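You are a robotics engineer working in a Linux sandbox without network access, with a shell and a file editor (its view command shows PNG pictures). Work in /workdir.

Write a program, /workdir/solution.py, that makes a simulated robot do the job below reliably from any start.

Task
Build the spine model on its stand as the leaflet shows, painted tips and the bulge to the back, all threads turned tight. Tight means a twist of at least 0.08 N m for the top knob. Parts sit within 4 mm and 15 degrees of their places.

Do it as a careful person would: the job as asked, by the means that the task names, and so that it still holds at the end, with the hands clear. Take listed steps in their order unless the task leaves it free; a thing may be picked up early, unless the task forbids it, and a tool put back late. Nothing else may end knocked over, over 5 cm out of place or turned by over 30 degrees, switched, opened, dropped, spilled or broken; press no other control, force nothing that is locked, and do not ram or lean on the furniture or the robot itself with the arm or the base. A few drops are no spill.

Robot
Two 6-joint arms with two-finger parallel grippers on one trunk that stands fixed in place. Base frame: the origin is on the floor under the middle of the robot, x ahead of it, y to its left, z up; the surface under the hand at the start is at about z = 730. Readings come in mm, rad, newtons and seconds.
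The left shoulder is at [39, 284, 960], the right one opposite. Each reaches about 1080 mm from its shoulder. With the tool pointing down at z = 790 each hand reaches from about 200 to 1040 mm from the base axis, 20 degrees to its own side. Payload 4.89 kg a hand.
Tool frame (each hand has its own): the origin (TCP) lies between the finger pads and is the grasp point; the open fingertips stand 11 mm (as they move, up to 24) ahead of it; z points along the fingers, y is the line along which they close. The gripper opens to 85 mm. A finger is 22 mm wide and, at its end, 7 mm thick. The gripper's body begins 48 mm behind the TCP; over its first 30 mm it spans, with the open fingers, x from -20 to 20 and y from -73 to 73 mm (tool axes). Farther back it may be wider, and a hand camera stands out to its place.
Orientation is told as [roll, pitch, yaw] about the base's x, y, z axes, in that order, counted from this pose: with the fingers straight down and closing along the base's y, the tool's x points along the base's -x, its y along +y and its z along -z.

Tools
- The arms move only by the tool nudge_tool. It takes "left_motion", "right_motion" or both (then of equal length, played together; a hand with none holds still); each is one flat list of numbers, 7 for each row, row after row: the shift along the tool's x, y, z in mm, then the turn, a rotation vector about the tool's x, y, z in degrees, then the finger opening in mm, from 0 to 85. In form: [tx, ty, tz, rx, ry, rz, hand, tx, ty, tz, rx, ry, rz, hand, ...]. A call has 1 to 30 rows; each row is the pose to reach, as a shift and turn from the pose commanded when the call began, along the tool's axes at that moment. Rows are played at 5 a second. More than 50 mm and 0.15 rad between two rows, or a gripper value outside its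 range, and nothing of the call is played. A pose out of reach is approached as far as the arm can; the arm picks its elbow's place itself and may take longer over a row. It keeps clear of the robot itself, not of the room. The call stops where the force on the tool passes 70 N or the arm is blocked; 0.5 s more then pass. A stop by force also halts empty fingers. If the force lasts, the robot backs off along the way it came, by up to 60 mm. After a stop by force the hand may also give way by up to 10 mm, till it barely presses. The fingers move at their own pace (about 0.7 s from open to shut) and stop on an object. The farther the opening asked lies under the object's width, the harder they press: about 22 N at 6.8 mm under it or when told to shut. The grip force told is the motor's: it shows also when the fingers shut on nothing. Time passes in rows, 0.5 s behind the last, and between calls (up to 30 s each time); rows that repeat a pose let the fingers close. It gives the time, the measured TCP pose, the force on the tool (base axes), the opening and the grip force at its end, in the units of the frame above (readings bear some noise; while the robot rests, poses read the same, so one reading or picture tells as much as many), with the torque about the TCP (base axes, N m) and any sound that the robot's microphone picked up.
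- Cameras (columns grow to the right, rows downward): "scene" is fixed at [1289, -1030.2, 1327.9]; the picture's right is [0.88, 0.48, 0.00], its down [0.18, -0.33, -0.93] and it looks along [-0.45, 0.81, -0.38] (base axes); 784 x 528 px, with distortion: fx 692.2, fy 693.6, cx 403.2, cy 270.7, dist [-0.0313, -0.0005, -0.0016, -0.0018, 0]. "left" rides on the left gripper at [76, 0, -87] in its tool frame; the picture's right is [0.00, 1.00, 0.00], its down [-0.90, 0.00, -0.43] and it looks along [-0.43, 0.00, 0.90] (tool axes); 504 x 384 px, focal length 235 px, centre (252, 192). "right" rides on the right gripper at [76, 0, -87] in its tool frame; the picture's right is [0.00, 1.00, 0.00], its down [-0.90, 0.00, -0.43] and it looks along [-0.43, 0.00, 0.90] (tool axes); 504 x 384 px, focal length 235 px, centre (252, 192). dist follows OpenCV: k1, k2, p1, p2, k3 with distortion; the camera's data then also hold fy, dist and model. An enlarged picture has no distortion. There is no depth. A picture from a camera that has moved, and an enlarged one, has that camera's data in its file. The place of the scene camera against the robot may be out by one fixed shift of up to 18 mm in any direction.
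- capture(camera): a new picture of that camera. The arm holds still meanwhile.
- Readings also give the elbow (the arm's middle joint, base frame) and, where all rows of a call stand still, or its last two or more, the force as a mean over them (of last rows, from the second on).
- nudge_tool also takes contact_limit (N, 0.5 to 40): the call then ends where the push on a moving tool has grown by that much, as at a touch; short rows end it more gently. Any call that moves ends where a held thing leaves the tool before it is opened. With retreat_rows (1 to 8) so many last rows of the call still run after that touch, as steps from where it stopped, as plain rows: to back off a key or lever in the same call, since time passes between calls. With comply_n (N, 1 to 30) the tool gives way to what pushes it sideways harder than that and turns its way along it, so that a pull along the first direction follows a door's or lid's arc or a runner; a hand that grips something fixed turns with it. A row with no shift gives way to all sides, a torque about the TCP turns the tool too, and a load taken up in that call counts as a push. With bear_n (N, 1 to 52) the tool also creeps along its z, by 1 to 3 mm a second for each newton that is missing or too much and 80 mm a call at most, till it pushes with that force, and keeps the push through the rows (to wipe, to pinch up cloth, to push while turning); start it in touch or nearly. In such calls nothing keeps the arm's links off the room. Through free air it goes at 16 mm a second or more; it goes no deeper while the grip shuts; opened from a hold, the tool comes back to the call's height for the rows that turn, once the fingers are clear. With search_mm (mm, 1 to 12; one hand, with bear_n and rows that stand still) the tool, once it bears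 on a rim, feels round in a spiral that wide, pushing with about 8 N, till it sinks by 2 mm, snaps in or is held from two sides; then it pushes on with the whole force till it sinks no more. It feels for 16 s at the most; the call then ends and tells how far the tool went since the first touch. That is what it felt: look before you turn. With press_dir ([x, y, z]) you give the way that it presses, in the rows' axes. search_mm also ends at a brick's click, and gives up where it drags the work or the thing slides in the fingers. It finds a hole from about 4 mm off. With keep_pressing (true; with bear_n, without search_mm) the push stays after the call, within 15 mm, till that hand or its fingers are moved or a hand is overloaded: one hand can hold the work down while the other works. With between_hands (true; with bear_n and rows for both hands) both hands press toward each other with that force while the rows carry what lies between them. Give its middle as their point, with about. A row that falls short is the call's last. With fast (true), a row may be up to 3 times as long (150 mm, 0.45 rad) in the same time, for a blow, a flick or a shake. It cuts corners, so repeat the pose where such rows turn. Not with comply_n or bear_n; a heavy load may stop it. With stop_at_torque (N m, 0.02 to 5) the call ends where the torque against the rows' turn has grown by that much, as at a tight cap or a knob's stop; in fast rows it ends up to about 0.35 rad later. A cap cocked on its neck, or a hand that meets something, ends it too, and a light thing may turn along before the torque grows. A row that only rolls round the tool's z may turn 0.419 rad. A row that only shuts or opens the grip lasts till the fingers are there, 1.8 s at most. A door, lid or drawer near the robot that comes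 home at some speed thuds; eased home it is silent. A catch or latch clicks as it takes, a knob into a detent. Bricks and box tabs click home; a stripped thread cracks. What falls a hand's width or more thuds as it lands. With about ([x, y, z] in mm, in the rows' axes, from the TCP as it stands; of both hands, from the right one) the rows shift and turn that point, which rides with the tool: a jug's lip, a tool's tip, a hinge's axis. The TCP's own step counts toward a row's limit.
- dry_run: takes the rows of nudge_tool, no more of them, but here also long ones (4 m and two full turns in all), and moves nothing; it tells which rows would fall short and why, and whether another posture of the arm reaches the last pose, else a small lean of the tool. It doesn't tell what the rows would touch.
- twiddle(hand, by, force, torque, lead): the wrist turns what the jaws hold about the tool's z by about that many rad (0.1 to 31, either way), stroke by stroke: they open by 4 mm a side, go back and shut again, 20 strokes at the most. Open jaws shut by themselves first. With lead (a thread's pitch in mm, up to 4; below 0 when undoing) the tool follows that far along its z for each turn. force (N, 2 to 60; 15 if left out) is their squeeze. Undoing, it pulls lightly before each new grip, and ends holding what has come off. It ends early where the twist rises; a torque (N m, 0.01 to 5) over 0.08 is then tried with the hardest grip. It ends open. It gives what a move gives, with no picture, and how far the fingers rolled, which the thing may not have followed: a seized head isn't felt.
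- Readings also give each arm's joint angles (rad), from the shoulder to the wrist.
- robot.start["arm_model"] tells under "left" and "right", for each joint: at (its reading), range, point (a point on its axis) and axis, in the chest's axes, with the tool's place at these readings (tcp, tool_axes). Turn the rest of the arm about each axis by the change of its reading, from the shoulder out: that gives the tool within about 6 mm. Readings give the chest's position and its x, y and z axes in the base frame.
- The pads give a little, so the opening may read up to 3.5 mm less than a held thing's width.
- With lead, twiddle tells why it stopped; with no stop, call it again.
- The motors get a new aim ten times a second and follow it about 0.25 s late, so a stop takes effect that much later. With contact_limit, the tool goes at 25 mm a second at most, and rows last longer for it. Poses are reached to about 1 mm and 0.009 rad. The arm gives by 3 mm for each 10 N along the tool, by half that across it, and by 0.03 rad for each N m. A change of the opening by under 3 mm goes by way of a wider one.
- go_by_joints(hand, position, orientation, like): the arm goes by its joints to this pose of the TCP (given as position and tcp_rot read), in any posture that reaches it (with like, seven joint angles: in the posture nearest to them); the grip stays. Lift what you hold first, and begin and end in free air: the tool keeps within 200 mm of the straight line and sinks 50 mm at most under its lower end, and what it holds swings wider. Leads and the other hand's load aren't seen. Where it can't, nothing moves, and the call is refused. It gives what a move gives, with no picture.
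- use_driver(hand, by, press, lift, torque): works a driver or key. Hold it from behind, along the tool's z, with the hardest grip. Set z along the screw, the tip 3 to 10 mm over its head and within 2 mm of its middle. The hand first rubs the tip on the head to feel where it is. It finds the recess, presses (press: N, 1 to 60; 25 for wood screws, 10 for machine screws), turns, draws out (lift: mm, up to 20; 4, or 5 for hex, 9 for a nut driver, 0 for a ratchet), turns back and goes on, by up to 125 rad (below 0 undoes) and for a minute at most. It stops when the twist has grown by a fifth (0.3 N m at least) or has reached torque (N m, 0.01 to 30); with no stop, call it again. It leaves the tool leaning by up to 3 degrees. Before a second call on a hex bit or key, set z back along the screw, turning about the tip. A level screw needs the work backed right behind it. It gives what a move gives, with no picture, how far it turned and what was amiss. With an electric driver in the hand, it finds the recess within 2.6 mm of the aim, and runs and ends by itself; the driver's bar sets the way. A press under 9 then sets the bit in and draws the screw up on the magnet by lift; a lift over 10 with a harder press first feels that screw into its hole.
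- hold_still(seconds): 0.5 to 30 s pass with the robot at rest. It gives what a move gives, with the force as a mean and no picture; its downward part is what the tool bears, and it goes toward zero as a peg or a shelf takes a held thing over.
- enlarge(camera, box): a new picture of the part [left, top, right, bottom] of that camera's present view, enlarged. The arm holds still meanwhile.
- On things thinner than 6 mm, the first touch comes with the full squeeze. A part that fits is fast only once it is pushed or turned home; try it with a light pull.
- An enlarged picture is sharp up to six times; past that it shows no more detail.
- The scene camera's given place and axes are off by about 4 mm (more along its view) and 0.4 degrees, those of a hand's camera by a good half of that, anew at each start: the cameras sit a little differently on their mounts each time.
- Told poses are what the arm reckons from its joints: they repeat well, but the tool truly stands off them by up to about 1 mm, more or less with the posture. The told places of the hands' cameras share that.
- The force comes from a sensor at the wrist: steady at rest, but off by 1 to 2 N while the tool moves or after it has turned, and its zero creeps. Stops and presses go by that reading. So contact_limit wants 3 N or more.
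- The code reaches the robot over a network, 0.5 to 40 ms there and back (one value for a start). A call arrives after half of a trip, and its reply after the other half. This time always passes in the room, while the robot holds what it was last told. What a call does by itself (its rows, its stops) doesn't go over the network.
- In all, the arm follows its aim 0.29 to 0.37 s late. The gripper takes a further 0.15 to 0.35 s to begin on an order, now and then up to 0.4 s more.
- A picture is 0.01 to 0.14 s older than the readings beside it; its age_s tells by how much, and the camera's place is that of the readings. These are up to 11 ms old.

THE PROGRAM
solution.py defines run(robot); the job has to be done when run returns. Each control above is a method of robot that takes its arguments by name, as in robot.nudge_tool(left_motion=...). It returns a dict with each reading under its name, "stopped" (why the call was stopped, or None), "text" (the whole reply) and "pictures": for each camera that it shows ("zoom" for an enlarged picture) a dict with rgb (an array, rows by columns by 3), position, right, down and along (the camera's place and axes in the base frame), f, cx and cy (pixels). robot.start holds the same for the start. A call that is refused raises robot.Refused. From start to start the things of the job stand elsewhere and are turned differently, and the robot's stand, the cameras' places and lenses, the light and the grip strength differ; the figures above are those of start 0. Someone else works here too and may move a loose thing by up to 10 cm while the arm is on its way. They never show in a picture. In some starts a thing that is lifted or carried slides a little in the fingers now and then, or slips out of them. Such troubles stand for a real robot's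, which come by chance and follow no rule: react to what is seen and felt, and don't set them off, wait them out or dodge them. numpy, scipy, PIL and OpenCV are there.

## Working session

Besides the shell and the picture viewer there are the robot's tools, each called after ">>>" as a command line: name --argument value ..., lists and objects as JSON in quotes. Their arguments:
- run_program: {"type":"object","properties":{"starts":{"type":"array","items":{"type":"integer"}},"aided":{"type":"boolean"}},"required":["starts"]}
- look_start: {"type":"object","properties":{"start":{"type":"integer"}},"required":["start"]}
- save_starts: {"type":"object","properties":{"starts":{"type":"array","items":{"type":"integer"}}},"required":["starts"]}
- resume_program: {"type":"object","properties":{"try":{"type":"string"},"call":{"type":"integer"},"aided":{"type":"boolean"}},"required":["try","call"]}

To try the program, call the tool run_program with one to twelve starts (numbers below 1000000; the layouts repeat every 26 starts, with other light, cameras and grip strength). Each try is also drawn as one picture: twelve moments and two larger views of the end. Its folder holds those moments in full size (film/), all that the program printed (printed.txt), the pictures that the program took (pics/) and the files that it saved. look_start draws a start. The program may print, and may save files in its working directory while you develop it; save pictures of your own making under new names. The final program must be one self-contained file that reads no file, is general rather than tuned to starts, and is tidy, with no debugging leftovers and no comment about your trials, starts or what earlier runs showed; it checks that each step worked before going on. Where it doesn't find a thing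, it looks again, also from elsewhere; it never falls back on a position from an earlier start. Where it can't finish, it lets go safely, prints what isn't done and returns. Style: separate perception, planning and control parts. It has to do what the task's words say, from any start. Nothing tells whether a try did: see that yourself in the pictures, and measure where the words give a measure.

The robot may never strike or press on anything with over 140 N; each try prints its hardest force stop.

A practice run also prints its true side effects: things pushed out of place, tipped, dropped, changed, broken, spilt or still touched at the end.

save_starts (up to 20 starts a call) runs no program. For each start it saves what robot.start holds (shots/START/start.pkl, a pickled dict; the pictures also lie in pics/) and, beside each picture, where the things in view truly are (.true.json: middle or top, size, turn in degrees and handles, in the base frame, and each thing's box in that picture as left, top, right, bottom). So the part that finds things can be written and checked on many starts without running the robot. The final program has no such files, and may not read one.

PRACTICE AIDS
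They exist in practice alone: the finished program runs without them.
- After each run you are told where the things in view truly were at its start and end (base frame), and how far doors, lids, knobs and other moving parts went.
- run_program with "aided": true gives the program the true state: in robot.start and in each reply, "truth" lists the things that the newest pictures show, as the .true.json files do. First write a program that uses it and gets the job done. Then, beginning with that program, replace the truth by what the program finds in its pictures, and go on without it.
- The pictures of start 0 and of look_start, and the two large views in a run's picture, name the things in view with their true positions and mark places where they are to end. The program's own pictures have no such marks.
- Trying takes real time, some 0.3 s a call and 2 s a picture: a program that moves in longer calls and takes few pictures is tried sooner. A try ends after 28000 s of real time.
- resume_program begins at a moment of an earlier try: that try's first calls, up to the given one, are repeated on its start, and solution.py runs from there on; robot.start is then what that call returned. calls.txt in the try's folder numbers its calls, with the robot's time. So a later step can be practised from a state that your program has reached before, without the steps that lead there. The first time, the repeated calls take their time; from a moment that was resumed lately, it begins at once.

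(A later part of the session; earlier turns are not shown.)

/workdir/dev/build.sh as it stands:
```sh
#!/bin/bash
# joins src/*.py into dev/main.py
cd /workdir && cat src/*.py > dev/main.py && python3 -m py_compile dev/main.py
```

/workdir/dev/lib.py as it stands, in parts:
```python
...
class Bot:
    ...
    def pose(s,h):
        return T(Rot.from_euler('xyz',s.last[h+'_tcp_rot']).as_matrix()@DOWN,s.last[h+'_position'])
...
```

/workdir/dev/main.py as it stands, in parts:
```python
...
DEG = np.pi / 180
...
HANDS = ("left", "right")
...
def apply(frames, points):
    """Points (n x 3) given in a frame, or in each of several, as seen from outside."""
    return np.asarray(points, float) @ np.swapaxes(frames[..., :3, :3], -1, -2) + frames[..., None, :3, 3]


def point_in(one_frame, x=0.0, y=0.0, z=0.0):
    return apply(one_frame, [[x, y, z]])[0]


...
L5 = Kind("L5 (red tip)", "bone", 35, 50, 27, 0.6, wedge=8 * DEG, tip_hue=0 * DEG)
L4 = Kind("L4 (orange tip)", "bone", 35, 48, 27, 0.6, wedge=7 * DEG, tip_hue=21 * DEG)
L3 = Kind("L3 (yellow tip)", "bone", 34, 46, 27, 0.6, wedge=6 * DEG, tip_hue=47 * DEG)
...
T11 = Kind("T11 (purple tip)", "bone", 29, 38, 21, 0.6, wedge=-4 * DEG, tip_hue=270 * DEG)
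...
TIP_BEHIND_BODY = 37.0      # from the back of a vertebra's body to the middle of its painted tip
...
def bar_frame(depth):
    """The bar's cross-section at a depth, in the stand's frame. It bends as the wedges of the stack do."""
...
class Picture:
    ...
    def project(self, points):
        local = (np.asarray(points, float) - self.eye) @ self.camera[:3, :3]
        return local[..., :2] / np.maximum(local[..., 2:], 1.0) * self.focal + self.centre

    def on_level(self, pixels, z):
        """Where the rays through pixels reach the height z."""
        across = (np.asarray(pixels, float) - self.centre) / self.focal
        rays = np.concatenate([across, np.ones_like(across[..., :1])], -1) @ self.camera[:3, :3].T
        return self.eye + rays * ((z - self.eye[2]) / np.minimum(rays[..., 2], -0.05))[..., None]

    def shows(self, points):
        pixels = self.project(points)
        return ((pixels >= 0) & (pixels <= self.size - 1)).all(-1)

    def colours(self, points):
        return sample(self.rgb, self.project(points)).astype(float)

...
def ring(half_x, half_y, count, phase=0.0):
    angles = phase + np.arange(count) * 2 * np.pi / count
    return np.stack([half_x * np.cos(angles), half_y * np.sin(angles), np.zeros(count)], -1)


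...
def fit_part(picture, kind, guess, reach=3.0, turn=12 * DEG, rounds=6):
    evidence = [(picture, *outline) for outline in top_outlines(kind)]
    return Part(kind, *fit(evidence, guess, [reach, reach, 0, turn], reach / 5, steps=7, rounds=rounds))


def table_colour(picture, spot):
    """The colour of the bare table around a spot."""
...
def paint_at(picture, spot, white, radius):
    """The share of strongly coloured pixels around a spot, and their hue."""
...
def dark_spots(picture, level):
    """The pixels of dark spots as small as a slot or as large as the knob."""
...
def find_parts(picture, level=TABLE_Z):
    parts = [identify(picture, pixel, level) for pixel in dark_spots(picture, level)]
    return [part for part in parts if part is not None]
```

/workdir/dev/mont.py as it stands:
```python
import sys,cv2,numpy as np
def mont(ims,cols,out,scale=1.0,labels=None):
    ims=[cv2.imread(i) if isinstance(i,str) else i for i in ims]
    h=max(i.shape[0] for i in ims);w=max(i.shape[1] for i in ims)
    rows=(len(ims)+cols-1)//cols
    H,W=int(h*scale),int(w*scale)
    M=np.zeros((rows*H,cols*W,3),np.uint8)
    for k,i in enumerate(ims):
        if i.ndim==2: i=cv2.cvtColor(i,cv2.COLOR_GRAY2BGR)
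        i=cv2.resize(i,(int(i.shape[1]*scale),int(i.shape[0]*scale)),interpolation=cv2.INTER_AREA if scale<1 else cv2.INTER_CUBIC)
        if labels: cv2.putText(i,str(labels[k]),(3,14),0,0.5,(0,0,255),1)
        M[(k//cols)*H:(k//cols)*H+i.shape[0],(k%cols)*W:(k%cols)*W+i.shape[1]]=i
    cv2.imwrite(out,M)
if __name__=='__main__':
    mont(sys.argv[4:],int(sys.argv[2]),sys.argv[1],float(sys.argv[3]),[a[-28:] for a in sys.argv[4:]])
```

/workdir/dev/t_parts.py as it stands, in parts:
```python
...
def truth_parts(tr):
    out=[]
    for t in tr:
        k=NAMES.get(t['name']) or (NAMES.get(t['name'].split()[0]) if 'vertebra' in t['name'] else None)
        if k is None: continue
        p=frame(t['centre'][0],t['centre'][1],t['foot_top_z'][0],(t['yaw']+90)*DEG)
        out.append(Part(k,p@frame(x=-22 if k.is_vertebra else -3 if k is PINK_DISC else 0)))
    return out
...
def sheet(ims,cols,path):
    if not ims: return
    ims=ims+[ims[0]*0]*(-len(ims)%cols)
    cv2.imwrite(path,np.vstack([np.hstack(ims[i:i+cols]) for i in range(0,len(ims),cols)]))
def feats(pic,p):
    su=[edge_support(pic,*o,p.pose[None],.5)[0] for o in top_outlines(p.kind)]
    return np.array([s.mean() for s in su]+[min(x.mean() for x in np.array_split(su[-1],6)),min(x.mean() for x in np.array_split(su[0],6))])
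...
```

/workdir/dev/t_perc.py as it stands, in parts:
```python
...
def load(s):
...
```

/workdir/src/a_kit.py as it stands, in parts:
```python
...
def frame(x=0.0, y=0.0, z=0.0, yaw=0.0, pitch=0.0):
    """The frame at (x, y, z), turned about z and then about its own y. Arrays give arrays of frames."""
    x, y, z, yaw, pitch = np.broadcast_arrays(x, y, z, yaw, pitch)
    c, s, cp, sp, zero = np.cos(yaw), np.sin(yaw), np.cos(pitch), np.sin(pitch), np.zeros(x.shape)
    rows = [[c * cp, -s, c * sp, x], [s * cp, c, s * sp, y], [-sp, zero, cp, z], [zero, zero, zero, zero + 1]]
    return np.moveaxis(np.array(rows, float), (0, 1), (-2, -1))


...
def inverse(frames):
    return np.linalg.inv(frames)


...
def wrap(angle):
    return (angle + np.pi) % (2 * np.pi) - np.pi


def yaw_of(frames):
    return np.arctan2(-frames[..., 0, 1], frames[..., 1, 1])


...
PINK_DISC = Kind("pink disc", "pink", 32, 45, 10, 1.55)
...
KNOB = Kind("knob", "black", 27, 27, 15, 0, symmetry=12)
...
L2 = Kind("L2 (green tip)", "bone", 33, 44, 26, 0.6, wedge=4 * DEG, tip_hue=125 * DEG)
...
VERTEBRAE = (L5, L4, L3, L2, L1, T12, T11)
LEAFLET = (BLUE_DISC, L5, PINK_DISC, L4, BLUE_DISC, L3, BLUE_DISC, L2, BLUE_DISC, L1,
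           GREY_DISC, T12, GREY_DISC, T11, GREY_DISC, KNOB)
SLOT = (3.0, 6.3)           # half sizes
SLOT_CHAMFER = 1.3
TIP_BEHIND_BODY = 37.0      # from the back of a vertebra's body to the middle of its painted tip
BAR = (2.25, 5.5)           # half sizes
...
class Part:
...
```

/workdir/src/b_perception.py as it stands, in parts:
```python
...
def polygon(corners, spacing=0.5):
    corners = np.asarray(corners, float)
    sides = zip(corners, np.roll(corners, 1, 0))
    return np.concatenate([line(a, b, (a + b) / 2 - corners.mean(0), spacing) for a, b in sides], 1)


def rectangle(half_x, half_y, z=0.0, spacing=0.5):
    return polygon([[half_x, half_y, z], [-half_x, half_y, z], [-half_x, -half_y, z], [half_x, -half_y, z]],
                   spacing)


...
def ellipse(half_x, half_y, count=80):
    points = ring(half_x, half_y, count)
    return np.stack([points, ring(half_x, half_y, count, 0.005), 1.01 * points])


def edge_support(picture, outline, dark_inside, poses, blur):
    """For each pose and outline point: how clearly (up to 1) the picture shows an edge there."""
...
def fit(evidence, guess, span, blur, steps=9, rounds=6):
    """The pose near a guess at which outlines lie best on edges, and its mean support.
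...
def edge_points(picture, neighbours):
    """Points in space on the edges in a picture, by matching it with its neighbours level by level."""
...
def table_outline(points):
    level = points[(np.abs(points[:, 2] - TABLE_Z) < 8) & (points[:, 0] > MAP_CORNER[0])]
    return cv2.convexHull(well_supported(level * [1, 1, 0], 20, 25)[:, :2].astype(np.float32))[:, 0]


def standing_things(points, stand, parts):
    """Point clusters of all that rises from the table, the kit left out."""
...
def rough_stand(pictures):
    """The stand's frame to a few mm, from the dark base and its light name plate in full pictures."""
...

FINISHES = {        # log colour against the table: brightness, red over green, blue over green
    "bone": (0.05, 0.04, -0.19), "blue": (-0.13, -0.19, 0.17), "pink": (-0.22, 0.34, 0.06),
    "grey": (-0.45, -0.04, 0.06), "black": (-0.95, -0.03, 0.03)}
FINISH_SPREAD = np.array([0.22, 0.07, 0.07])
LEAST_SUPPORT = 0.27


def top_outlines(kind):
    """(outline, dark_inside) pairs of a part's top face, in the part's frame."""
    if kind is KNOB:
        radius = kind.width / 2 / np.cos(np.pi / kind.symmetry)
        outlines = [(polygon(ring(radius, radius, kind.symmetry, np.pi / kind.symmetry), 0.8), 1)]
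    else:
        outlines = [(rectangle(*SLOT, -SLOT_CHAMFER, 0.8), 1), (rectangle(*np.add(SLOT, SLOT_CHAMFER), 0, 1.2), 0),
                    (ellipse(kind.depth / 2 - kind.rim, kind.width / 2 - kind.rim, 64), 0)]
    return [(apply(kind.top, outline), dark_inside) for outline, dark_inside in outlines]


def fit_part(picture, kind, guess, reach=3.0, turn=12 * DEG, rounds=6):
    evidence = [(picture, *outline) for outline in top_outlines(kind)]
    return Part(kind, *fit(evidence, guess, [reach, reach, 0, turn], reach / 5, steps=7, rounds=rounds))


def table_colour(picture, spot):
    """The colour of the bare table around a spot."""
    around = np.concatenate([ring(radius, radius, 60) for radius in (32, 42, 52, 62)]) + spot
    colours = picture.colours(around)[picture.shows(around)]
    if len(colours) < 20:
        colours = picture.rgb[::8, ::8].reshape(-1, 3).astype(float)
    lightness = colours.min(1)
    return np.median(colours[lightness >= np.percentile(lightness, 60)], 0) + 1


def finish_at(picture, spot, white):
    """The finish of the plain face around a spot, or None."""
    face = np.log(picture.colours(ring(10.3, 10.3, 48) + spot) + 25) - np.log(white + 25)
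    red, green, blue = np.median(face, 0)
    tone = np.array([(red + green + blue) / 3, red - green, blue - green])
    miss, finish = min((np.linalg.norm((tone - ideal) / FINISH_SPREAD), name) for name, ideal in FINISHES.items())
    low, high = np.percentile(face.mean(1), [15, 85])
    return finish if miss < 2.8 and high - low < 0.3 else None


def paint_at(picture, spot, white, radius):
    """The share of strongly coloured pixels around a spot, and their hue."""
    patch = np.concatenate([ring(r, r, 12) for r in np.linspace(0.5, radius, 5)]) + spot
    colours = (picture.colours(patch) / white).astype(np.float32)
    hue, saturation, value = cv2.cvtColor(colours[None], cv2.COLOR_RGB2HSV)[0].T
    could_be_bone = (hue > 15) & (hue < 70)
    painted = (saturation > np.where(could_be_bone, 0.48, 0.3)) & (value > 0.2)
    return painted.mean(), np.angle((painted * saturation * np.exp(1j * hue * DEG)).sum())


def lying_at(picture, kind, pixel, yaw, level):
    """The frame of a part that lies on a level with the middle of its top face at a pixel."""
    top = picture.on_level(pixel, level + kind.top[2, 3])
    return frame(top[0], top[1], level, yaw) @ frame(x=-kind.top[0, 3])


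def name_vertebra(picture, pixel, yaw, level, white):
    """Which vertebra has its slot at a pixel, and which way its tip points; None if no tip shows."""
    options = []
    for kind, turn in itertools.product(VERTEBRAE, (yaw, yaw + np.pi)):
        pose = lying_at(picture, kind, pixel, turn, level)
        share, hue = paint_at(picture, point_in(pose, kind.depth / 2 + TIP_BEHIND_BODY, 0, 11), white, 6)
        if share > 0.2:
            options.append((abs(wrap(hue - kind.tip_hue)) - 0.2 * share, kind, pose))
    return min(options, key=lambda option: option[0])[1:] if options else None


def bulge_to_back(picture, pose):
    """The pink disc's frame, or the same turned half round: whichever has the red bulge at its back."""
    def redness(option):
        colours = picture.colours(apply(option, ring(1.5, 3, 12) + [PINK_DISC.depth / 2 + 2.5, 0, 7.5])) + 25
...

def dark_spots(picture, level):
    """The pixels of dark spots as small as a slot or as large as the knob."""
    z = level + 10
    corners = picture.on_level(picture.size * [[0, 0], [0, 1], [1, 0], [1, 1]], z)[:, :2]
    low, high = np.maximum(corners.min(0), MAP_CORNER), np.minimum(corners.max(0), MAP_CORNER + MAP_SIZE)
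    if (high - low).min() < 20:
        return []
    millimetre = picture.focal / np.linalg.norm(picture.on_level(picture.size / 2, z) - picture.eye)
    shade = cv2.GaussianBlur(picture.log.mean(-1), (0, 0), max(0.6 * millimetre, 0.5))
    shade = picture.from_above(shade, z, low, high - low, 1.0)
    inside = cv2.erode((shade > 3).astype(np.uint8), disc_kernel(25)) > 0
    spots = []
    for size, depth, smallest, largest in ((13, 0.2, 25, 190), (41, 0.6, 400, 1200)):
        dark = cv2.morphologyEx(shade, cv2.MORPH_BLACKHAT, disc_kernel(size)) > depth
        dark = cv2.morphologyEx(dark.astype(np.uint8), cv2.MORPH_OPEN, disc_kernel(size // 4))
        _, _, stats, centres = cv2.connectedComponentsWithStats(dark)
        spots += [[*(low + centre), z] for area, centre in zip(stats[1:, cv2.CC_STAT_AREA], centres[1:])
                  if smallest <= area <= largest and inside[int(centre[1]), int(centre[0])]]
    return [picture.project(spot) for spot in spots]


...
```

View /workdir/view/bad.png

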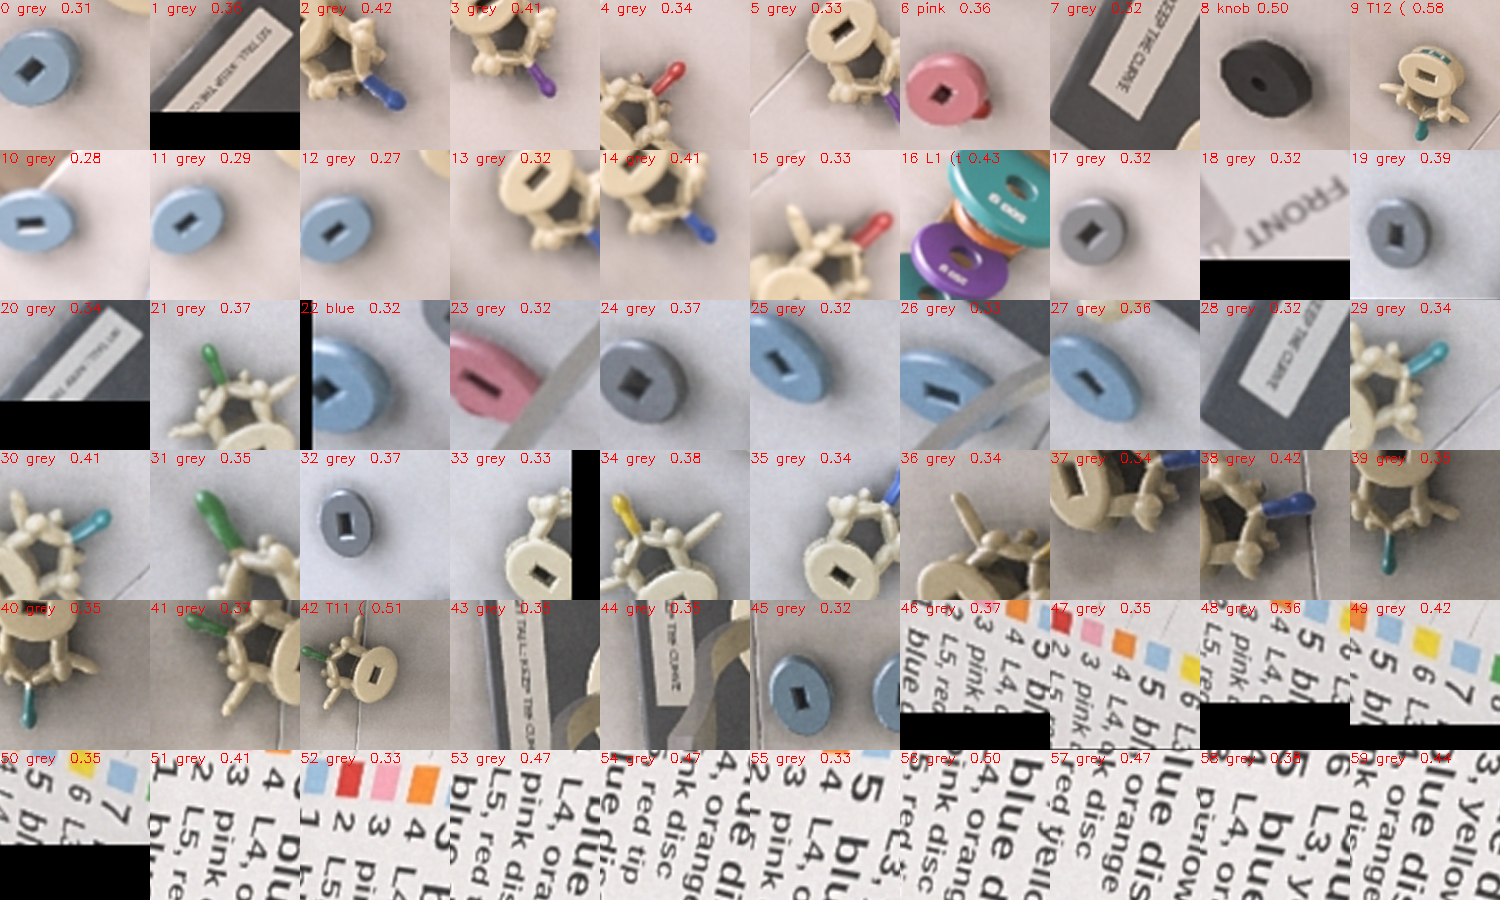

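View /workdir/view/miss.png

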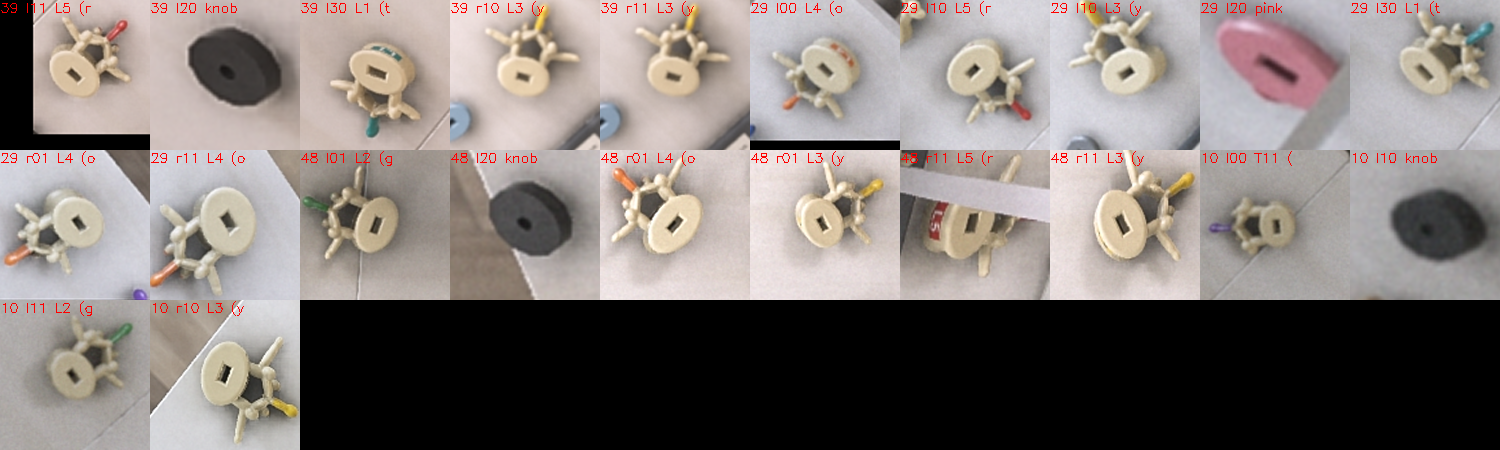

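```bash
cd /workdir/dev && cat > t_stat.py <<'E'
from t_parts import *
tones={};hues={}
for s in (39,29,48,10):
    D,P=load(s);T=truth_parts(D['truth'])
    for key in P:
        if 'tile' not in key: continue
        pic=P[key];spots=np.array(dark_spots(pic,730))
        for t in T:
            if not(pic.shows(apply(t.pose,ring(30,30,8))).all() and (not t.kind.is_vertebra or pic.shows(point_in(t.pose,65)))): continue
            p=fit_part(pic,t.kind,t.pose,6,.2);p=fit_part(pic,t.kind,p.pose,2,.2)
            if p.score<.42: continue
            px=pic.project(point_in(p.pose@p.kind.top));spot=pic.on_level(px,740);w=table_colour(pic,spot)
            face=np.log(pic.colours(ring(10.3,10.3,48)+spot)+25)-np.log(w+25);r,g,b=np.median(face,0)
            lo,hi=np.percentile(face.mean(1),[15,85]);k=t.kind
            f2=np.log(pic.colours(apply(p.pose@k.top,np.r_[ring(k.depth/2-k.rim-3,k.width/2-k.rim-3,40),ring(8,11.5,30)]))+25).mean(1)
            slot=np.log(pic.colours(apply(p.pose@k.top,ring(1,3,12)-[0,0,1.3]))+25).mean()
            d=np.linalg.norm(pic.on_level(spots,740)-spot,axis=1).min()
            tones.setdefault(k.finish,[]).append([(r+g+b)/3,r-g,b-g,hi-lo,np.ptp(np.percentile(f2,[3,97])),np.median(f2)-slot,d,p.score])
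            if k.is_vertebra:
                sh,hu=paint_at(pic,point_in(p.pose,k.depth/2+TIP_BEHIND_BODY,0,11),w,6)
                pr=[round(paint_at(pic,point_in(p.pose,k.depth/2+x,0,11),w,4)[0],1) for x in range(22,50,4)]
                hues.setdefault(k.name,[]).append([sh,hu/DEG]+pr)
for d in(tones,hues):
  for k,v in d.items(): print(k,len(v));print(np.percentile(v,[0,50,100] if d is hues else [0,5,50,95,100],axis=0))
E
python3 t_stat.py
```

```text
blue 57
[[-0.29 -0.18  0.09  0.01  0.02  0.75  0.11  0.48]
 [-0.28 -0.18  0.1   0.01  0.02  0.76  0.26  0.5 ]
 [-0.25 -0.17  0.11  0.02  0.04  0.92  0.57  0.55]
 [-0.22 -0.15  0.12  0.04  0.06  1.08  1.31  0.61]
 [-0.21 -0.14  0.12  0.05  0.08  1.16  1.82  0.62]]
bone 82
[[-0.17  0.02 -0.17  0.01  0.03  0.68  0.02  0.48]
 [-0.13  0.02 -0.16  0.01  0.04  0.75  0.04  0.51]
 [-0.05  0.03 -0.13  0.02  0.08  0.88  0.25  0.57]
 [-0.    0.05 -0.12  0.04  0.17  1.25  0.48  0.64]
 [ 0.02  0.06 -0.08  0.07  0.2   1.39  0.92  0.65]]
pink 15
[[-0.27  0.32  0.05  0.01  0.02  0.69  0.38  0.5 ]
 [-0.27  0.33  0.05  0.01  0.02  0.77  0.38  0.5 ]
 [-0.25  0.34  0.05  0.02  0.04  0.93  0.65  0.57]
 [-0.23  0.36  0.07  0.03  0.05  1.07  1.38  0.6 ]
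 [-0.23  0.36  0.07  0.04  0.06  1.08  1.54  0.61]]
grey 47
[[-0.53 -0.04  0.    0.01  0.03  0.5   0.08  0.44]
 [-0.51 -0.04  0.01  0.02  0.03  0.56  0.38  0.48]
 [-0.44 -0.03  0.02  0.03  0.05  0.75  0.72  0.57]
 [-0.39 -0.02  0.03  0.05  0.08  0.87  1.52  0.62]
 [-0.39 -0.02  0.03  0.06  0.09  0.92  1.74  0.63]]
black 14
[[-1.03 -0.04 -0.02  0.02  0.04 -0.06  0.22  0.48]
 [-1.01 -0.03 -0.01  0.03  0.05 -0.04  0.25  0.48]
 [-0.95 -0.02  0.    0.04  0.09  0.01  0.64  0.64]
 [-0.89 -0.01  0.01  0.31  0.44  0.22  3.41  0.73]
 [-0.85 -0.01  0.01  0.34  0.45  0.25  4.    0.77]]
L5 (red tip) 12
[[ 0.   -1.48  0.    0.    0.    0.    0.    0.    0.  ]
 [ 0.81  1.45  0.05  0.6   0.9   0.9   1.    0.9   0.3 ]
 [ 0.88  2.95  0.4   0.8   1.    1.    1.    1.    0.5 ]]
L4 (orange tip) 10
[[ 0.18 19.62  0.    0.    0.1   0.1   0.1   0.1   0.  ]
 [ 0.48 23.15  0.    0.45  0.6   0.55  0.6   0.35  0.  ]
 [ 0.8  24.32  0.1   0.6   0.8   0.9   1.    0.8   0.3 ]]
L3 (yellow tip) 16
[[ 0.25 45.43  0.    0.1   0.2   0.2   0.2   0.    0.  ]
 [ 0.65 47.84  0.05  0.55  0.75  0.8   0.75  0.6   0.1 ]
 [ 0.83 49.46  0.2   0.9   1.    1.    1.    0.9   0.6 ]]
T12 (blue tip) 8
[[   0.12 -137.66    0.      0.      0.      0.      0.      0.      0.  ]
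 [   0.72 -136.58    0.1     0.6     0.65    0.8     0.85    0.7     0.15]
 [   0.83 -135.63    0.4     0.8     0.9     0.9     1.      0.9     0.6 ]]
T11 (purple tip) 12
[[  0.23 -99.99   0.     0.     0.     0.     0.3    0.1    0.  ]
 [  0.64 -93.57   0.     0.45   0.7    0.75   0.8    0.55   0.1 ]
 [  0.87 -90.09   0.3    0.9    1.     1.     1.     1.     0.3 ]]
L1 (teal tip) 16
[[   0.47 -179.62    0.      0.      0.1     0.4     0.5     0.2     0.  ]
 [   0.69 -176.75    0.      0.2     0.65    0.7     0.85    0.8     0.2 ]
 [   0.93  175.61    0.4     0.8     1.      1.      1.      0.9     0.5 ]]
L2 (green tip) 8
[[  0.13 118.58   0.     0.     0.     0.     0.2    0.1    0.  ]
 [  0.61 125.33   0.05   0.5    0.6    0.65   0.7    0.3    0.  ]
 [  0.73 130.6    0.5    0.8    0.8    0.8    0.9    0.8    0.2 ]]
```

```bash
cd /workdir && python3 - <<'E'
s=open('src/b_perception.py').read()
a=s.index('FINISHES = {');b=s.index('def table_colour')
s=s[:a]+'''FINISHES = {        # log colour against the table: brightness, red over green, blue over green
    "bone": (-0.05, 0.03, -0.13), "blue": (-0.25, -0.17, 0.11), "pink": (-0.25, 0.34, 0.05),
    "grey": (-0.44, -0.03, 0.02), "black": (-0.95, -0.02, 0.0)}
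FINISH_SPREAD = np.array([0.17, 0.045, 0.045])


def outlines_of(kind, pose, eye):
    """(outline, dark_inside) pairs of what a part shows to an eye above it, in the part's frame."""
    if kind is KNOB:
        radius = kind.width / 2 / np.cos(np.pi / kind.symmetry)
        rim = polygon(ring(radius, radius, kind.symmetry, np.pi / kind.symmetry), 0.8)
        far_side = ((rim[2] - rim[0]) * (apply(inverse(pose), [eye]) - rim[0])).sum(1) < 0
        return [(rim + far_side[:, None] * [0, 0, kind.height], 1)]
    outlines = [(rectangle(*SLOT, -SLOT_CHAMFER, 0.8), 1), (rectangle(*np.add(SLOT, SLOT_CHAMFER), 0, 1.2), 0),
                (ellipse(kind.depth / 2 - kind.rim, kind.width / 2 - kind.rim, 64), 0)]
    return [(apply(kind.top, outline), dark_inside) for outline, dark_inside in outlines]


def fit_part(picture, kind, guess, reach=3.0, turn=12 * DEG, rounds=6):
    evidence = [(picture, *outline) for outline in outlines_of(kind, guess, picture.eye)]
    return Part(kind, *fit(evidence, guess, [reach, reach, 0, turn], reach / 5, steps=7, rounds=rounds))


'''+s[b:]
a=s.index('def finish_at');b=s.index('def dark_spots')
s=s[:a]+'''def finish_at(picture, spot, white):
    """The finish of the face around a spot, or None."""
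    face = np.log(picture.colours(ring(10.3, 10.3, 48) + spot) + 25) - np.log(white + 25)
    red, green, blue = np.median(face, 0)
    tone = np.array([(red + green + blue) / 3, red - green, blue - green])
    miss, finish = min((np.linalg.norm((tone - ideal) / FINISH_SPREAD), name) for name, ideal in FINISHES.items())
    return finish if miss < 2.8 else None


def paint_at(picture, patches, white):
    """For each patch of points: the share of them that are strongly coloured, and their hue."""
    colours = (picture.colours(patches) / white).astype(np.float32)
    hue, saturation, value = np.moveaxis(cv2.cvtColor(colours, cv2.COLOR_RGB2HSV), -1, 0)
    could_be_bone = (hue > 15) & (hue < 70)
    painted = (saturation > np.where(could_be_bone, 0.48, 0.3)) & (value > 0.2)
    return painted.mean(-1), np.angle((painted * saturation * np.exp(1j * hue * DEG)).sum(-1))


def lying_at(picture, kind, pixel, yaw, level):
    """The frame of a part that lies on a level with the middle of its top face at a pixel."""
    top = picture.on_level(pixel, level + kind.top[2, 3])
    return frame(top[0], top[1], level, yaw) @ frame(x=-kind.top[0, 3])


def name_vertebra(picture, pose, white):
    """The kind of the vertebra with its slot at a pose, and the yaw of its tip; None if no tip shows."""
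    turns = (np.arange(-20, 21, 2) + np.array([[0], [180]])).ravel() * DEG
    tip = [[x, y, TIP_AT[2]] for x in TIP_AT[0] + np.arange(-7, 8, 2) for y in np.arange(-4, 5)]
    shares, hues = paint_at(picture, apply(pose @ frame(yaw=turns), tip), white)
    best = shares.argmax()
    kind = min(VERTEBRAE, key=lambda option: abs(wrap(hues[best] - option.tip_hue)))
    return (kind, yaw_of(pose) + turns[best]) if shares[best] > 0.2 else None


def bulge_to_back(picture, pose):
    """The pink disc's frame, or the same turned half round: whichever has the red bulge at its back."""
    def redness(option):
        colours = picture.colours(apply(option, ring(1.5, 3, 12) + [PINK_DISC.depth / 2 + 2.5, 0, 7.5])) + 25
        return np.mean(np.log(colours[:, 0] / colours[:, 1]) + np.log(colours[:, 0] / colours[:, 2]))
    return max((pose, pose @ frame(yaw=np.pi)), key=redness)


def identify(picture, pixel, level):
    """The part whose top face is centred on a pixel, or None."""
    spot = picture.on_level(pixel, level + 10)
    white = table_colour(picture, spot)
    finish = finish_at(picture, spot, white)
    if finish is None:
        return None
    kind = L2 if finish == "bone" else next(kind for kind in LEAFLET if kind.finish == finish)
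    poses = np.array([lying_at(picture, kind, pixel, yaw, level) for yaw in np.arange(0, 180, 10) * DEG])
    support = sum(edge_support(picture, *outline, poses, 1.0).sum(-1)
                  for outline in outlines_of(kind, poses[0], picture.eye))
    pose = fit_part(picture, kind, poses[support.argmax()], 8.0 if kind is KNOB else 3.0, rounds=3).pose
    if kind.is_vertebra:
        named = name_vertebra(picture, pose, white)
        if named is None:
            return None
        slot = picture.project(point_in(pose @ kind.top))
        kind, pose = named[0], lying_at(picture, named[0], slot, named[1], level)
    if kind is PINK_DISC:
        pose = bulge_to_back(picture, pose)
    part = fit_part(picture, kind, pose, 2.0, (15 if kind is KNOB else 3 if kind.is_vertebra else 8) * DEG)
    return part if is_borne_out(picture, part) else None


def is_borne_out(picture, part):
    """Whether a picture shows a part's outline all the way round, its plain face and its dark slot."""
    kind = part.kind
    supports = [edge_support(picture, *outline, part.pose[None], 0.5)[0]
                for outline in outlines_of(kind, part.pose, picture.eye)]
    weakest_side = min(side.mean() for side in np.array_split(supports[-1], 6))
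    face, slot = (np.log(picture.colours(apply(part.pose @ kind.top, points)) + 25).mean(1)
                  for points in (ring(8.5, 11.5, 60), ring(1, 3, 12) - [0, 0, SLOT_CHAMFER]))
    if np.ptp(np.percentile(face, [3, 97])) > 0.25:
        return False
    if kind is KNOB:
        return weakest_side > 0.4
    return part.score > 0.35 and supports[0].mean() > 0.45 and weakest_side > 0.07 and face.mean() > slot.mean() + 0.35


'''+s[b:]
open('src/b_perception.py','w').write(s)
s=open('src/a_kit.py').read()
s=s.replace("TIP_BEHIND_BODY = 37.0      # from the back of a vertebra's body to the middle of its painted tip","TIP_AT = (52.0, 0.0, 11.0)  # the middle of a vertebra's painted tip")
open('src/a_kit.py','w').write(s)
E
sed -i 's/for o in top_outlines(p.kind)/for o in outlines_of(p.kind,p.pose,pic.eye)/' dev/t_parts.py; bash dev/build.sh; cd dev; time python3 t_parts.py 39 29 48 10; python3 mont.py ../view/a.png 1 1 ../view/bad.png ../view/miss.png
```

```text
39 16 [2, 2, 2, 3, 3, 3, 3, 3, 4, 4, 4, 4, 5, 6, 6, 7]
29 16 [0, 2, 2, 2, 2, 3, 3, 4, 4, 4, 4, 4, 4, 4, 4, 7]
0 48 ('left', 1, 'tile', 1) grey disc [783.65 404.44] [0.52 0.36 0.31 0.08 0.45]
48 16 [1, 1, 2, 2, 2, 2, 2, 3, 4, 4, 4, 4, 6, 6, 6, 7]
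1 10 ('right', 3, 'tile', 1) grey disc [985.37 102.58] [0.65 0.52 0.27 0.18 0.54]
10 16 [1, 2, 2, 2, 3, 3, 3, 3, 4, 4, 4, 5, 5, 6, 6, 7]
blue 63 [0.67 0.5  0.26 0.12 0.48] [0.71 0.54 0.3  0.19 0.59]
bone 84 [0.65 0.47 0.33 0.15 0.52] [0.68 0.51 0.38 0.22 0.59]
pink 15 [0.67 0.53 0.33 0.17 0.61] [0.7  0.53 0.35 0.22 0.62]
grey 54 [0.6  0.49 0.24 0.14 0.43] [0.65 0.51 0.33 0.15 0.56]
black 14 [0.65 0.51 0.51] [0.67 0.55 0.55]
2 7
real	1m33.028s
user	1m32.860s
sys	0m0.648s
```

View /workdir/view/a.png

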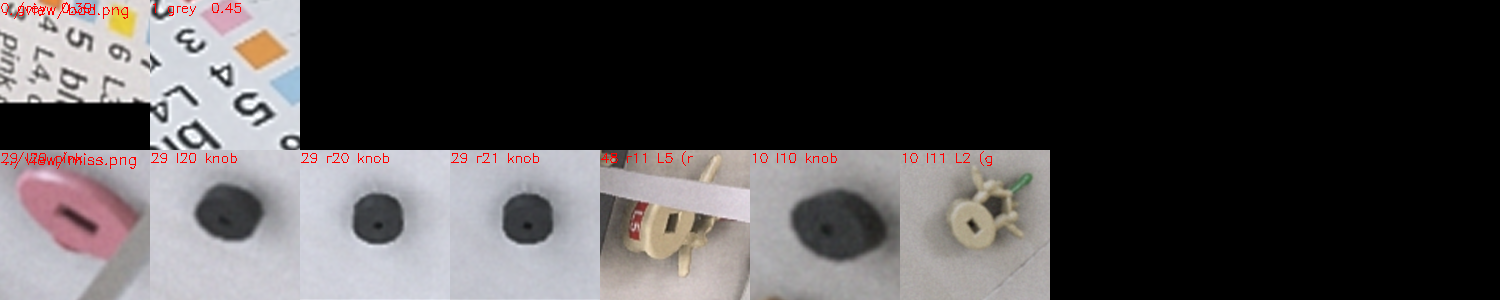

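```bash
cd /workdir && python3 - <<'E'
s=open('src/b_perception.py').read()
s=s.replace('''"black": (-0.95, -0.02, 0.0)}''','''"black": (-0.95, -0.02, 0.0), "table": (0.0, 0.0, 0.0)}''')
s=s.replace('''return finish if miss < 2.8 else None''','''return finish if miss < 2.8 and finish != "table" else None''')
a=s.index('    face, slot = (np.log(picture');b=s.index('def dark_spots')
s=s[:a]+'''    if kind is KNOB:
        return weakest_side > 0.4
    face, slot = (np.log(picture.colours(apply(part.pose @ kind.top, points)) + 25).mean(1)
                  for points in (ring(8.5, 11.5, 60), ring(1, 3, 12) - [0, 0, SLOT_CHAMFER]))
    is_plain = np.ptp(np.percentile(face, [3, 97])) < 0.25 and face.mean() > slot.mean() + 0.35
    return is_plain and part.score > 0.35 and supports[0].mean() > 0.45 and weakest_side > 0.07


'''+s[b:]
open('src/b_perception.py','w').write(s)
E
bash dev/build.sh; cd dev; cat > t_x.py <<'E'
from t_parts import *
for s,key,k in((10,('left',1,'tile',1),L2),(29,('right',2,'tile',0),KNOB),(29,('left',2,'tile',0),KNOB),(10,('left',1,'tile',0),KNOB)):
    D,P=load(s);t=[t for t in truth_parts(D['truth']) if t.kind is k][0];pic=P[key]
    sp=np.array(dark_spots(pic,730));px=pic.project(point_in(t.pose@k.top));i=np.linalg.norm(sp-px,axis=1).argmin();print(sp[i]-px)
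    spot=pic.on_level(sp[i],740);w=table_colour(pic,spot);print(finish_at(pic,spot,w),identify(pic,sp[i],730))
    p=fit_part(pic,k,t.pose,6,.2);print(feats(pic,p),name_vertebra(pic,p.pose,w))
E
python3 t_x.py
```

```text
[-1.71  0.3 ]
bone None
[0.71 0.53 0.46 0.31 0.69] None
[ 1.3  -2.12]
black Part(kind=Kind(name='knob', finish='black', depth=27, width=27, height=15, rim=0, symmetry=12, wedge=0.0, tip_hue=None), pose=array([[   0.88,   -0.47,    0.  , 1069.56],
       [   0.47,    0.88,    0.  , -160.66],
       [   0.  ,    0.  ,    1.  ,  730.  ],
       [   0.  ,    0.  ,    0.  ,    1.  ]]), score=0.7336207729737902)
[0.73 0.69 0.69] None
[ 1.65 -3.82]
black Part(kind=Kind(name='knob', finish='black', depth=27, width=27, height=15, rim=0, symmetry=12, wedge=0.0, tip_hue=None), pose=array([[   0.85,   -0.53,    0.  , 1066.34],
       [   0.53,    0.85,    0.  , -162.28],
       [   0.  ,    0.  ,    1.  ,  730.  ],
       [   0.  ,    0.  ,    0.  ,    1.  ]]), score=0.672940950308963)
[0.66 0.58 0.58] None
[5.33 0.63]
black Part(kind=Kind(name='knob', finish='black', depth=27, width=27, height=15, rim=0, symmetry=12, wedge=0.0, tip_hue=None), pose=array([[   0.31,   -0.95,    0.  ,  709.82],
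       [   0.95,    0.31,    0.  , -348.68],
       [   0.  ,    0.  ,    1.  ,  730.  ],
       [   0.  ,    0.  ,    0.  ,    1.  ]]), score=0.6329870963363201)
[0.62 0.48 0.48] None
```

```bash
cd /workdir && sed -i 's/np.where(could_be_bone, 0.48, 0.3)/np.where(could_be_bone, 0.45, 0.22)/' src/b_perception.py && bash dev/build.sh; cd dev; cat > t_map.py <<'E'
from t_parts import *
import os
ims=[]
for s in (39,29,48,10):
    D,P=load(s);T=truth_parts(D['truth']);t=time.time()
    f=f'/tmp/pts{s}.npy'
    if os.path.exists(f) and len(sys.argv)<2: pts=np.load(f)
    else: pts=np.concatenate([edge_points(P[h,k,2],[P[h,k,0],P[h,k,1]]) for h in HANDS for k in range(4)]);np.save(f,pts)
    S=rough_stand([P[h,k,2] for h in HANDS for k in range(4)])
    out=table_outline(pts);cl=standing_things(pts,S,T);print(s,len(pts),time.time()-t,S[:3,3],yaw_of(S)/DEG,out.min(0),out.max(0))
    im=np.full((480,640,3),255,np.uint8);uv=lambda p:np.round(np.stack([(800-p[...,1])/2.5,(1340-p[...,0])/2.5],-1)).astype(np.int32)
    q=pts[np.abs(pts[:,2]-730)<8];u=uv(q);ok=((u>=0)&(u<[640,480])).all(1);im[u[ok,1],u[ok,0]]=180
    cv2.polylines(im,[uv(out)],True,(0,0,0))
    for c in cl:
        u=np.clip(uv(c),0,[639,479]);im[u[:,1],u[:,0]]=cv2.applyColorMap(np.clip((c[:,2]-730)*.8,0,255).astype(np.uint8),cv2.COLORMAP_JET)[:,0]
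        cv2.polylines(im,[cv2.convexHull(u)],True,(0,0,255));print('  ',len(c),c.min(0),c.max(0))
    for p in T: cv2.circle(im,tuple(map(int,uv(p.pose[:3,3]))),6,(0,160,0))
    cv2.polylines(im,[uv(apply(S,[[80,75,0],[-80,75,0],[-80,-75,0],[80,-75,0],[0,0,0]]))],True,(255,0,255));ims.append(im)
sheet(ims,2,'/workdir/view/a.png')
E
python3 t_map.py
```

```text
39 275768 8.516383171081543 [ 820.  -48. 1074.] 45.0 [ 154.95 -617.57] [1239.14  518.2 ]
   3114 [ 874.29 -586.71  754.  ] [1257.47 -342.29  838.  ]
   8551 [ 924.36 -289.19  754.  ] [1339.83  209.77 1006.  ]
   251 [1162.47 -739.96  754.  ] [1265.56 -645.56  832.  ]
   189 [1247.04 -529.75  754.  ] [1315.55 -448.89  796.  ]
29 222308 9.616075038909912 [ 820.  -48. 1074.] 45.0 [ 160.03 -539.16] [1272.73  519.94]
   2352 [ 858.73 -517.66  754.  ] [1061.55 -339.01  838.  ]
   9471 [ 938.21 -236.18  754.  ] [1339.96  242.32 1006.  ]
   61 [1106.56 -586.65  754.  ] [1213.15 -480.18  778.  ]
   241 [1148.86 -797.78  754.  ] [1287.25 -644.43  820.  ]
   113 [1246.46 -515.32  760.  ] [1315.39 -449.68  796.  ]
   60 [1232.63 -446.05  760.  ] [1259.7  -392.96  796.  ]
48 176513 9.62505316734314 [ 564.   96. 1074.] 90.0 [ 153.99 -199.82] [1219.38  551.46]
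   31213 [521.48 283.58 754.  ] [1339.74  469.21 1006.  ]
   6050 [ 818.8  -125.72  754.  ] [1215.28   41.86  844.  ]
   213 [1106.12   70.34  754.  ] [1133.71  153.91  796.  ]
   59 [1184.04   85.18  760.  ] [1214.02  153.65  796.  ]
   140 [1263.46 -123.95  760.  ] [1329.53  -21.74  820.  ]
10 185867 8.998028039932251 [ 680.  -48. 1074.] 45.0 [ 156.44 -679.85] [1237.88  539.95]
   4254 [ 734.01 -598.67  754.  ] [1118.69 -339.22  832.  ]
   27295 [ 757.4  -404.11  754.  ] [1339.93  237.59 1006.  ]
   704 [1036.5 -797.8  754. ] [1195.19 -652.95  838.  ]
   77 [1151.25 -475.71  760.  ] [1185.44 -449.83  796.  ]
```

View /workdir/view/a.png

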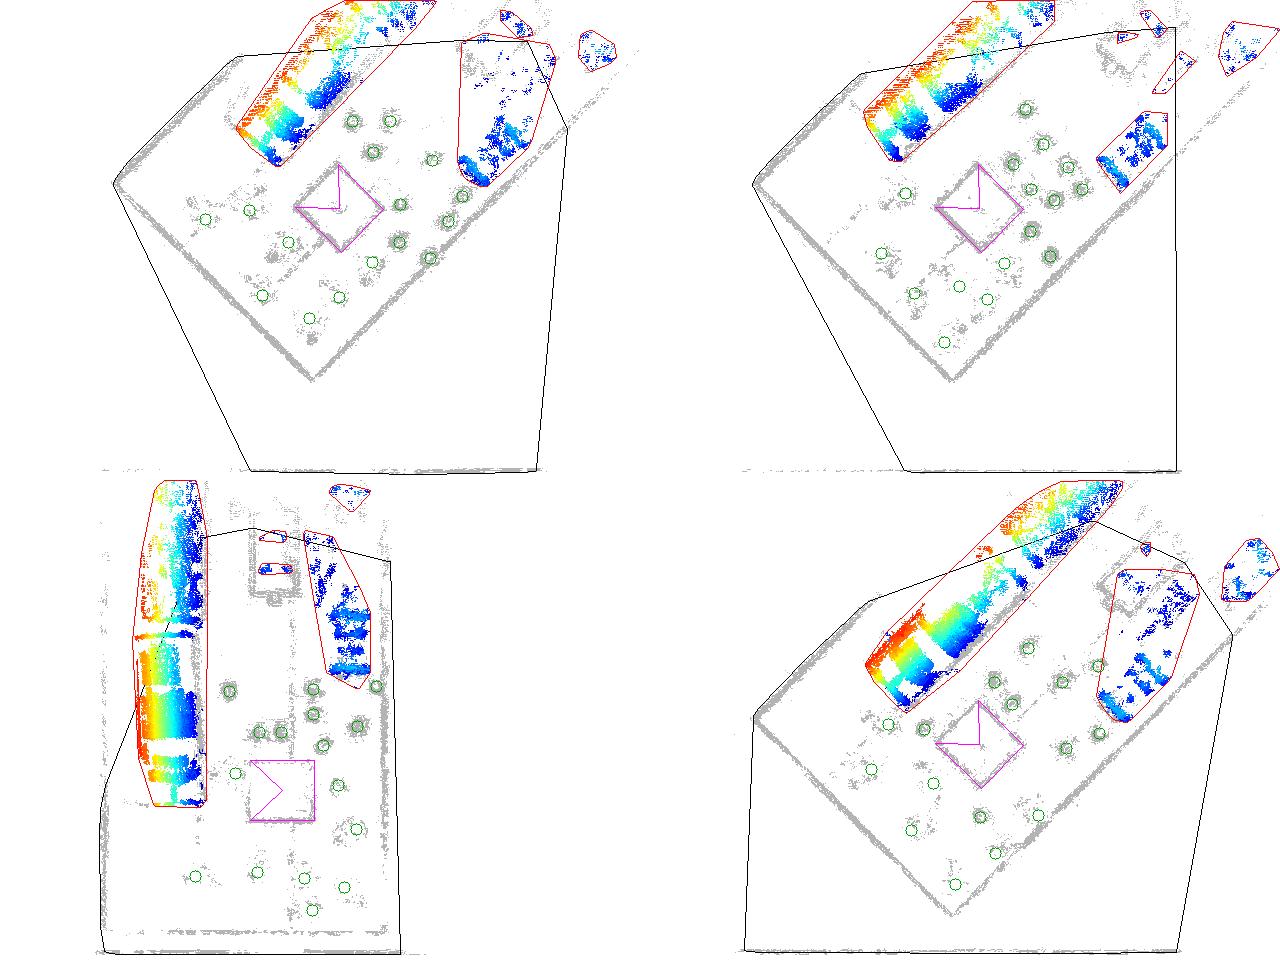

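```bash
cd /workdir/dev; cat > t_x.py <<'E'
from t_parts import *
D,P=load(39);pts=np.load('/tmp/pts39.npy');q=pts[(abs(pts[:,2]-730)<8)&(pts[:,0]<175)&(pts[:,0]>140)][::40]
ims=[]
for k in(('right',0,2),('left',0,2)):
    im=P[k].rgb[:,:,::-1].copy()
    for u in P[k].project(q): cv2.circle(im,tuple(map(int,u)),1,(0,0,255))
    ims.append(im)
sheet(ims,2,'../view/a.png')
E
python3 t_x.py
```

```text
(no output)
```

View /workdir/view/a.png

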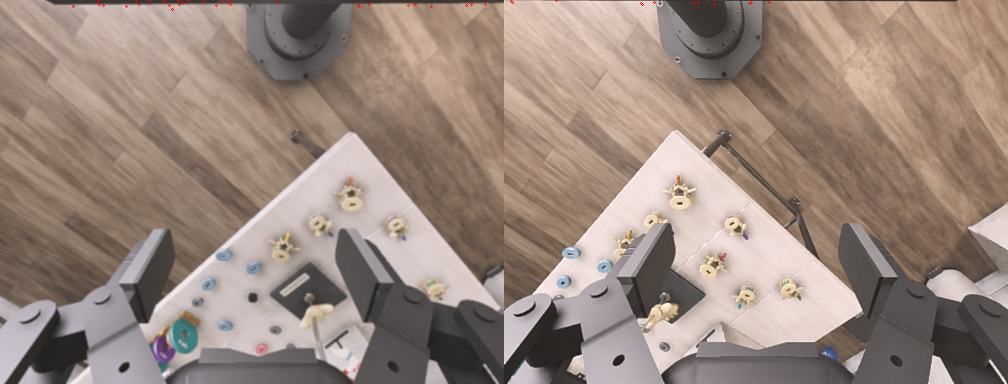

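```bash
cd /workdir/dev; cat > t_x.py <<'E'
from t_parts import *
D,P=load(39)
for t in D['truth']:
    if 'disc' not in t['name']: print(t['name'],t['size'],t['foot_top_z'])
ims=[]
A=[]
for s,S in((39,frame(820,-48,1074,45*DEG)),(48,frame(564,96,1074,90*DEG)),(10,frame(680,-48,1074,45*DEG))):
    pts=np.load(f'/tmp/pts{s}.npy');q=apply(inverse(S),pts);q=q[(abs(q[:,:2])<85).all(1)&(q[:,2]>-350)];A.append(q)
    b=pts[(pts[:,0]<260)&(pts[:,2]>600)];print(np.percentile(b,[5,50,95],axis=0))
q=np.concatenate(A);im=np.full((370*2,400*2,3),255,np.uint8)
for ax,o in((0,100),(1,300)):
    im[np.clip(((10-q[:,2]+np.random.uniform(-3,3,len(q)))*2).astype(int),0,739),((q[:,ax]+o)*2).astype(int)]=0
    for d in range(0,263,10): p=point_in(bar_frame(d));cv2.circle(im,(int((p[ax]+o)*2),int((10-p[2])*2)),2,(0,0,255))
    for x in range(-80,81,20): cv2.putText(im,str(x),((x+o)*2-8,735),0,.35,(255,0,0))
for z in range(-340,0,20): cv2.putText(im,str(z),(0,(10-z)*2+4),0,.35,(255,0,0))
sc=cv2.imread('../start0/pics/000_scene.png');sc=np.pad(sc,((0,740-528),(0,0),(0,0)))
T=truth_parts(D['truth'])
for i,k in enumerate((L5,L4,L3,T11)):
    t=[t for t in T if t.kind is k][0];pic=P['left',1,'tile',0];p=[p for p in find_parts(pic) if p.kind is k][0]
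    g=np.stack([*np.meshgrid(np.arange(-25,73,.5),np.arange(-50,50,.5)),np.full((200,196),18.)],-1)
    r=pic.colours(apply(p.pose,g))[:,:,::-1].astype(np.uint8).copy();r[::20,10::20]=0;r[100,50]=255;sc[540:740,i*196:i*196+196]=r
cv2.imwrite('../view/a.png',np.hstack([im,sc]))
E
python3 t_x.py
```

```text
red marked vertebra [84.0, 81.0, 29.0] [730.0, 759.0]
orange marked vertebra [80.0, 81.0, 29.0] [730.0, 759.0]
yellow marked vertebra [86.0, 80.0, 29.0] [730.0, 759.0]
green marked vertebra [76.0, 79.0, 27.0] [730.0, 757.0]
teal marked vertebra [70.0, 78.0, 25.0] [730.0, 755.0]
blue marked vertebra [52.0, 77.0, 24.0] [730.0, 754.0]
purple marked vertebra [52.0, 76.0, 22.0] [730.0, 752.0]
top knob [28.0, 28.0, 15.0] [730.0, 745.0]
[[ 153.09 -506.6   712.  ]
 [ 164.05 -236.29  736.  ]
 [ 174.09  486.48  754.  ]]
[[ 154.07 -271.15  712.  ]
 [ 205.81   71.72  736.  ]
 [ 255.16  536.26  754.  ]]
[[ 156.48 -513.56  724.  ]
 [ 163.9   -82.59  736.  ]
 [ 214.42  487.97  748.  ]]
```

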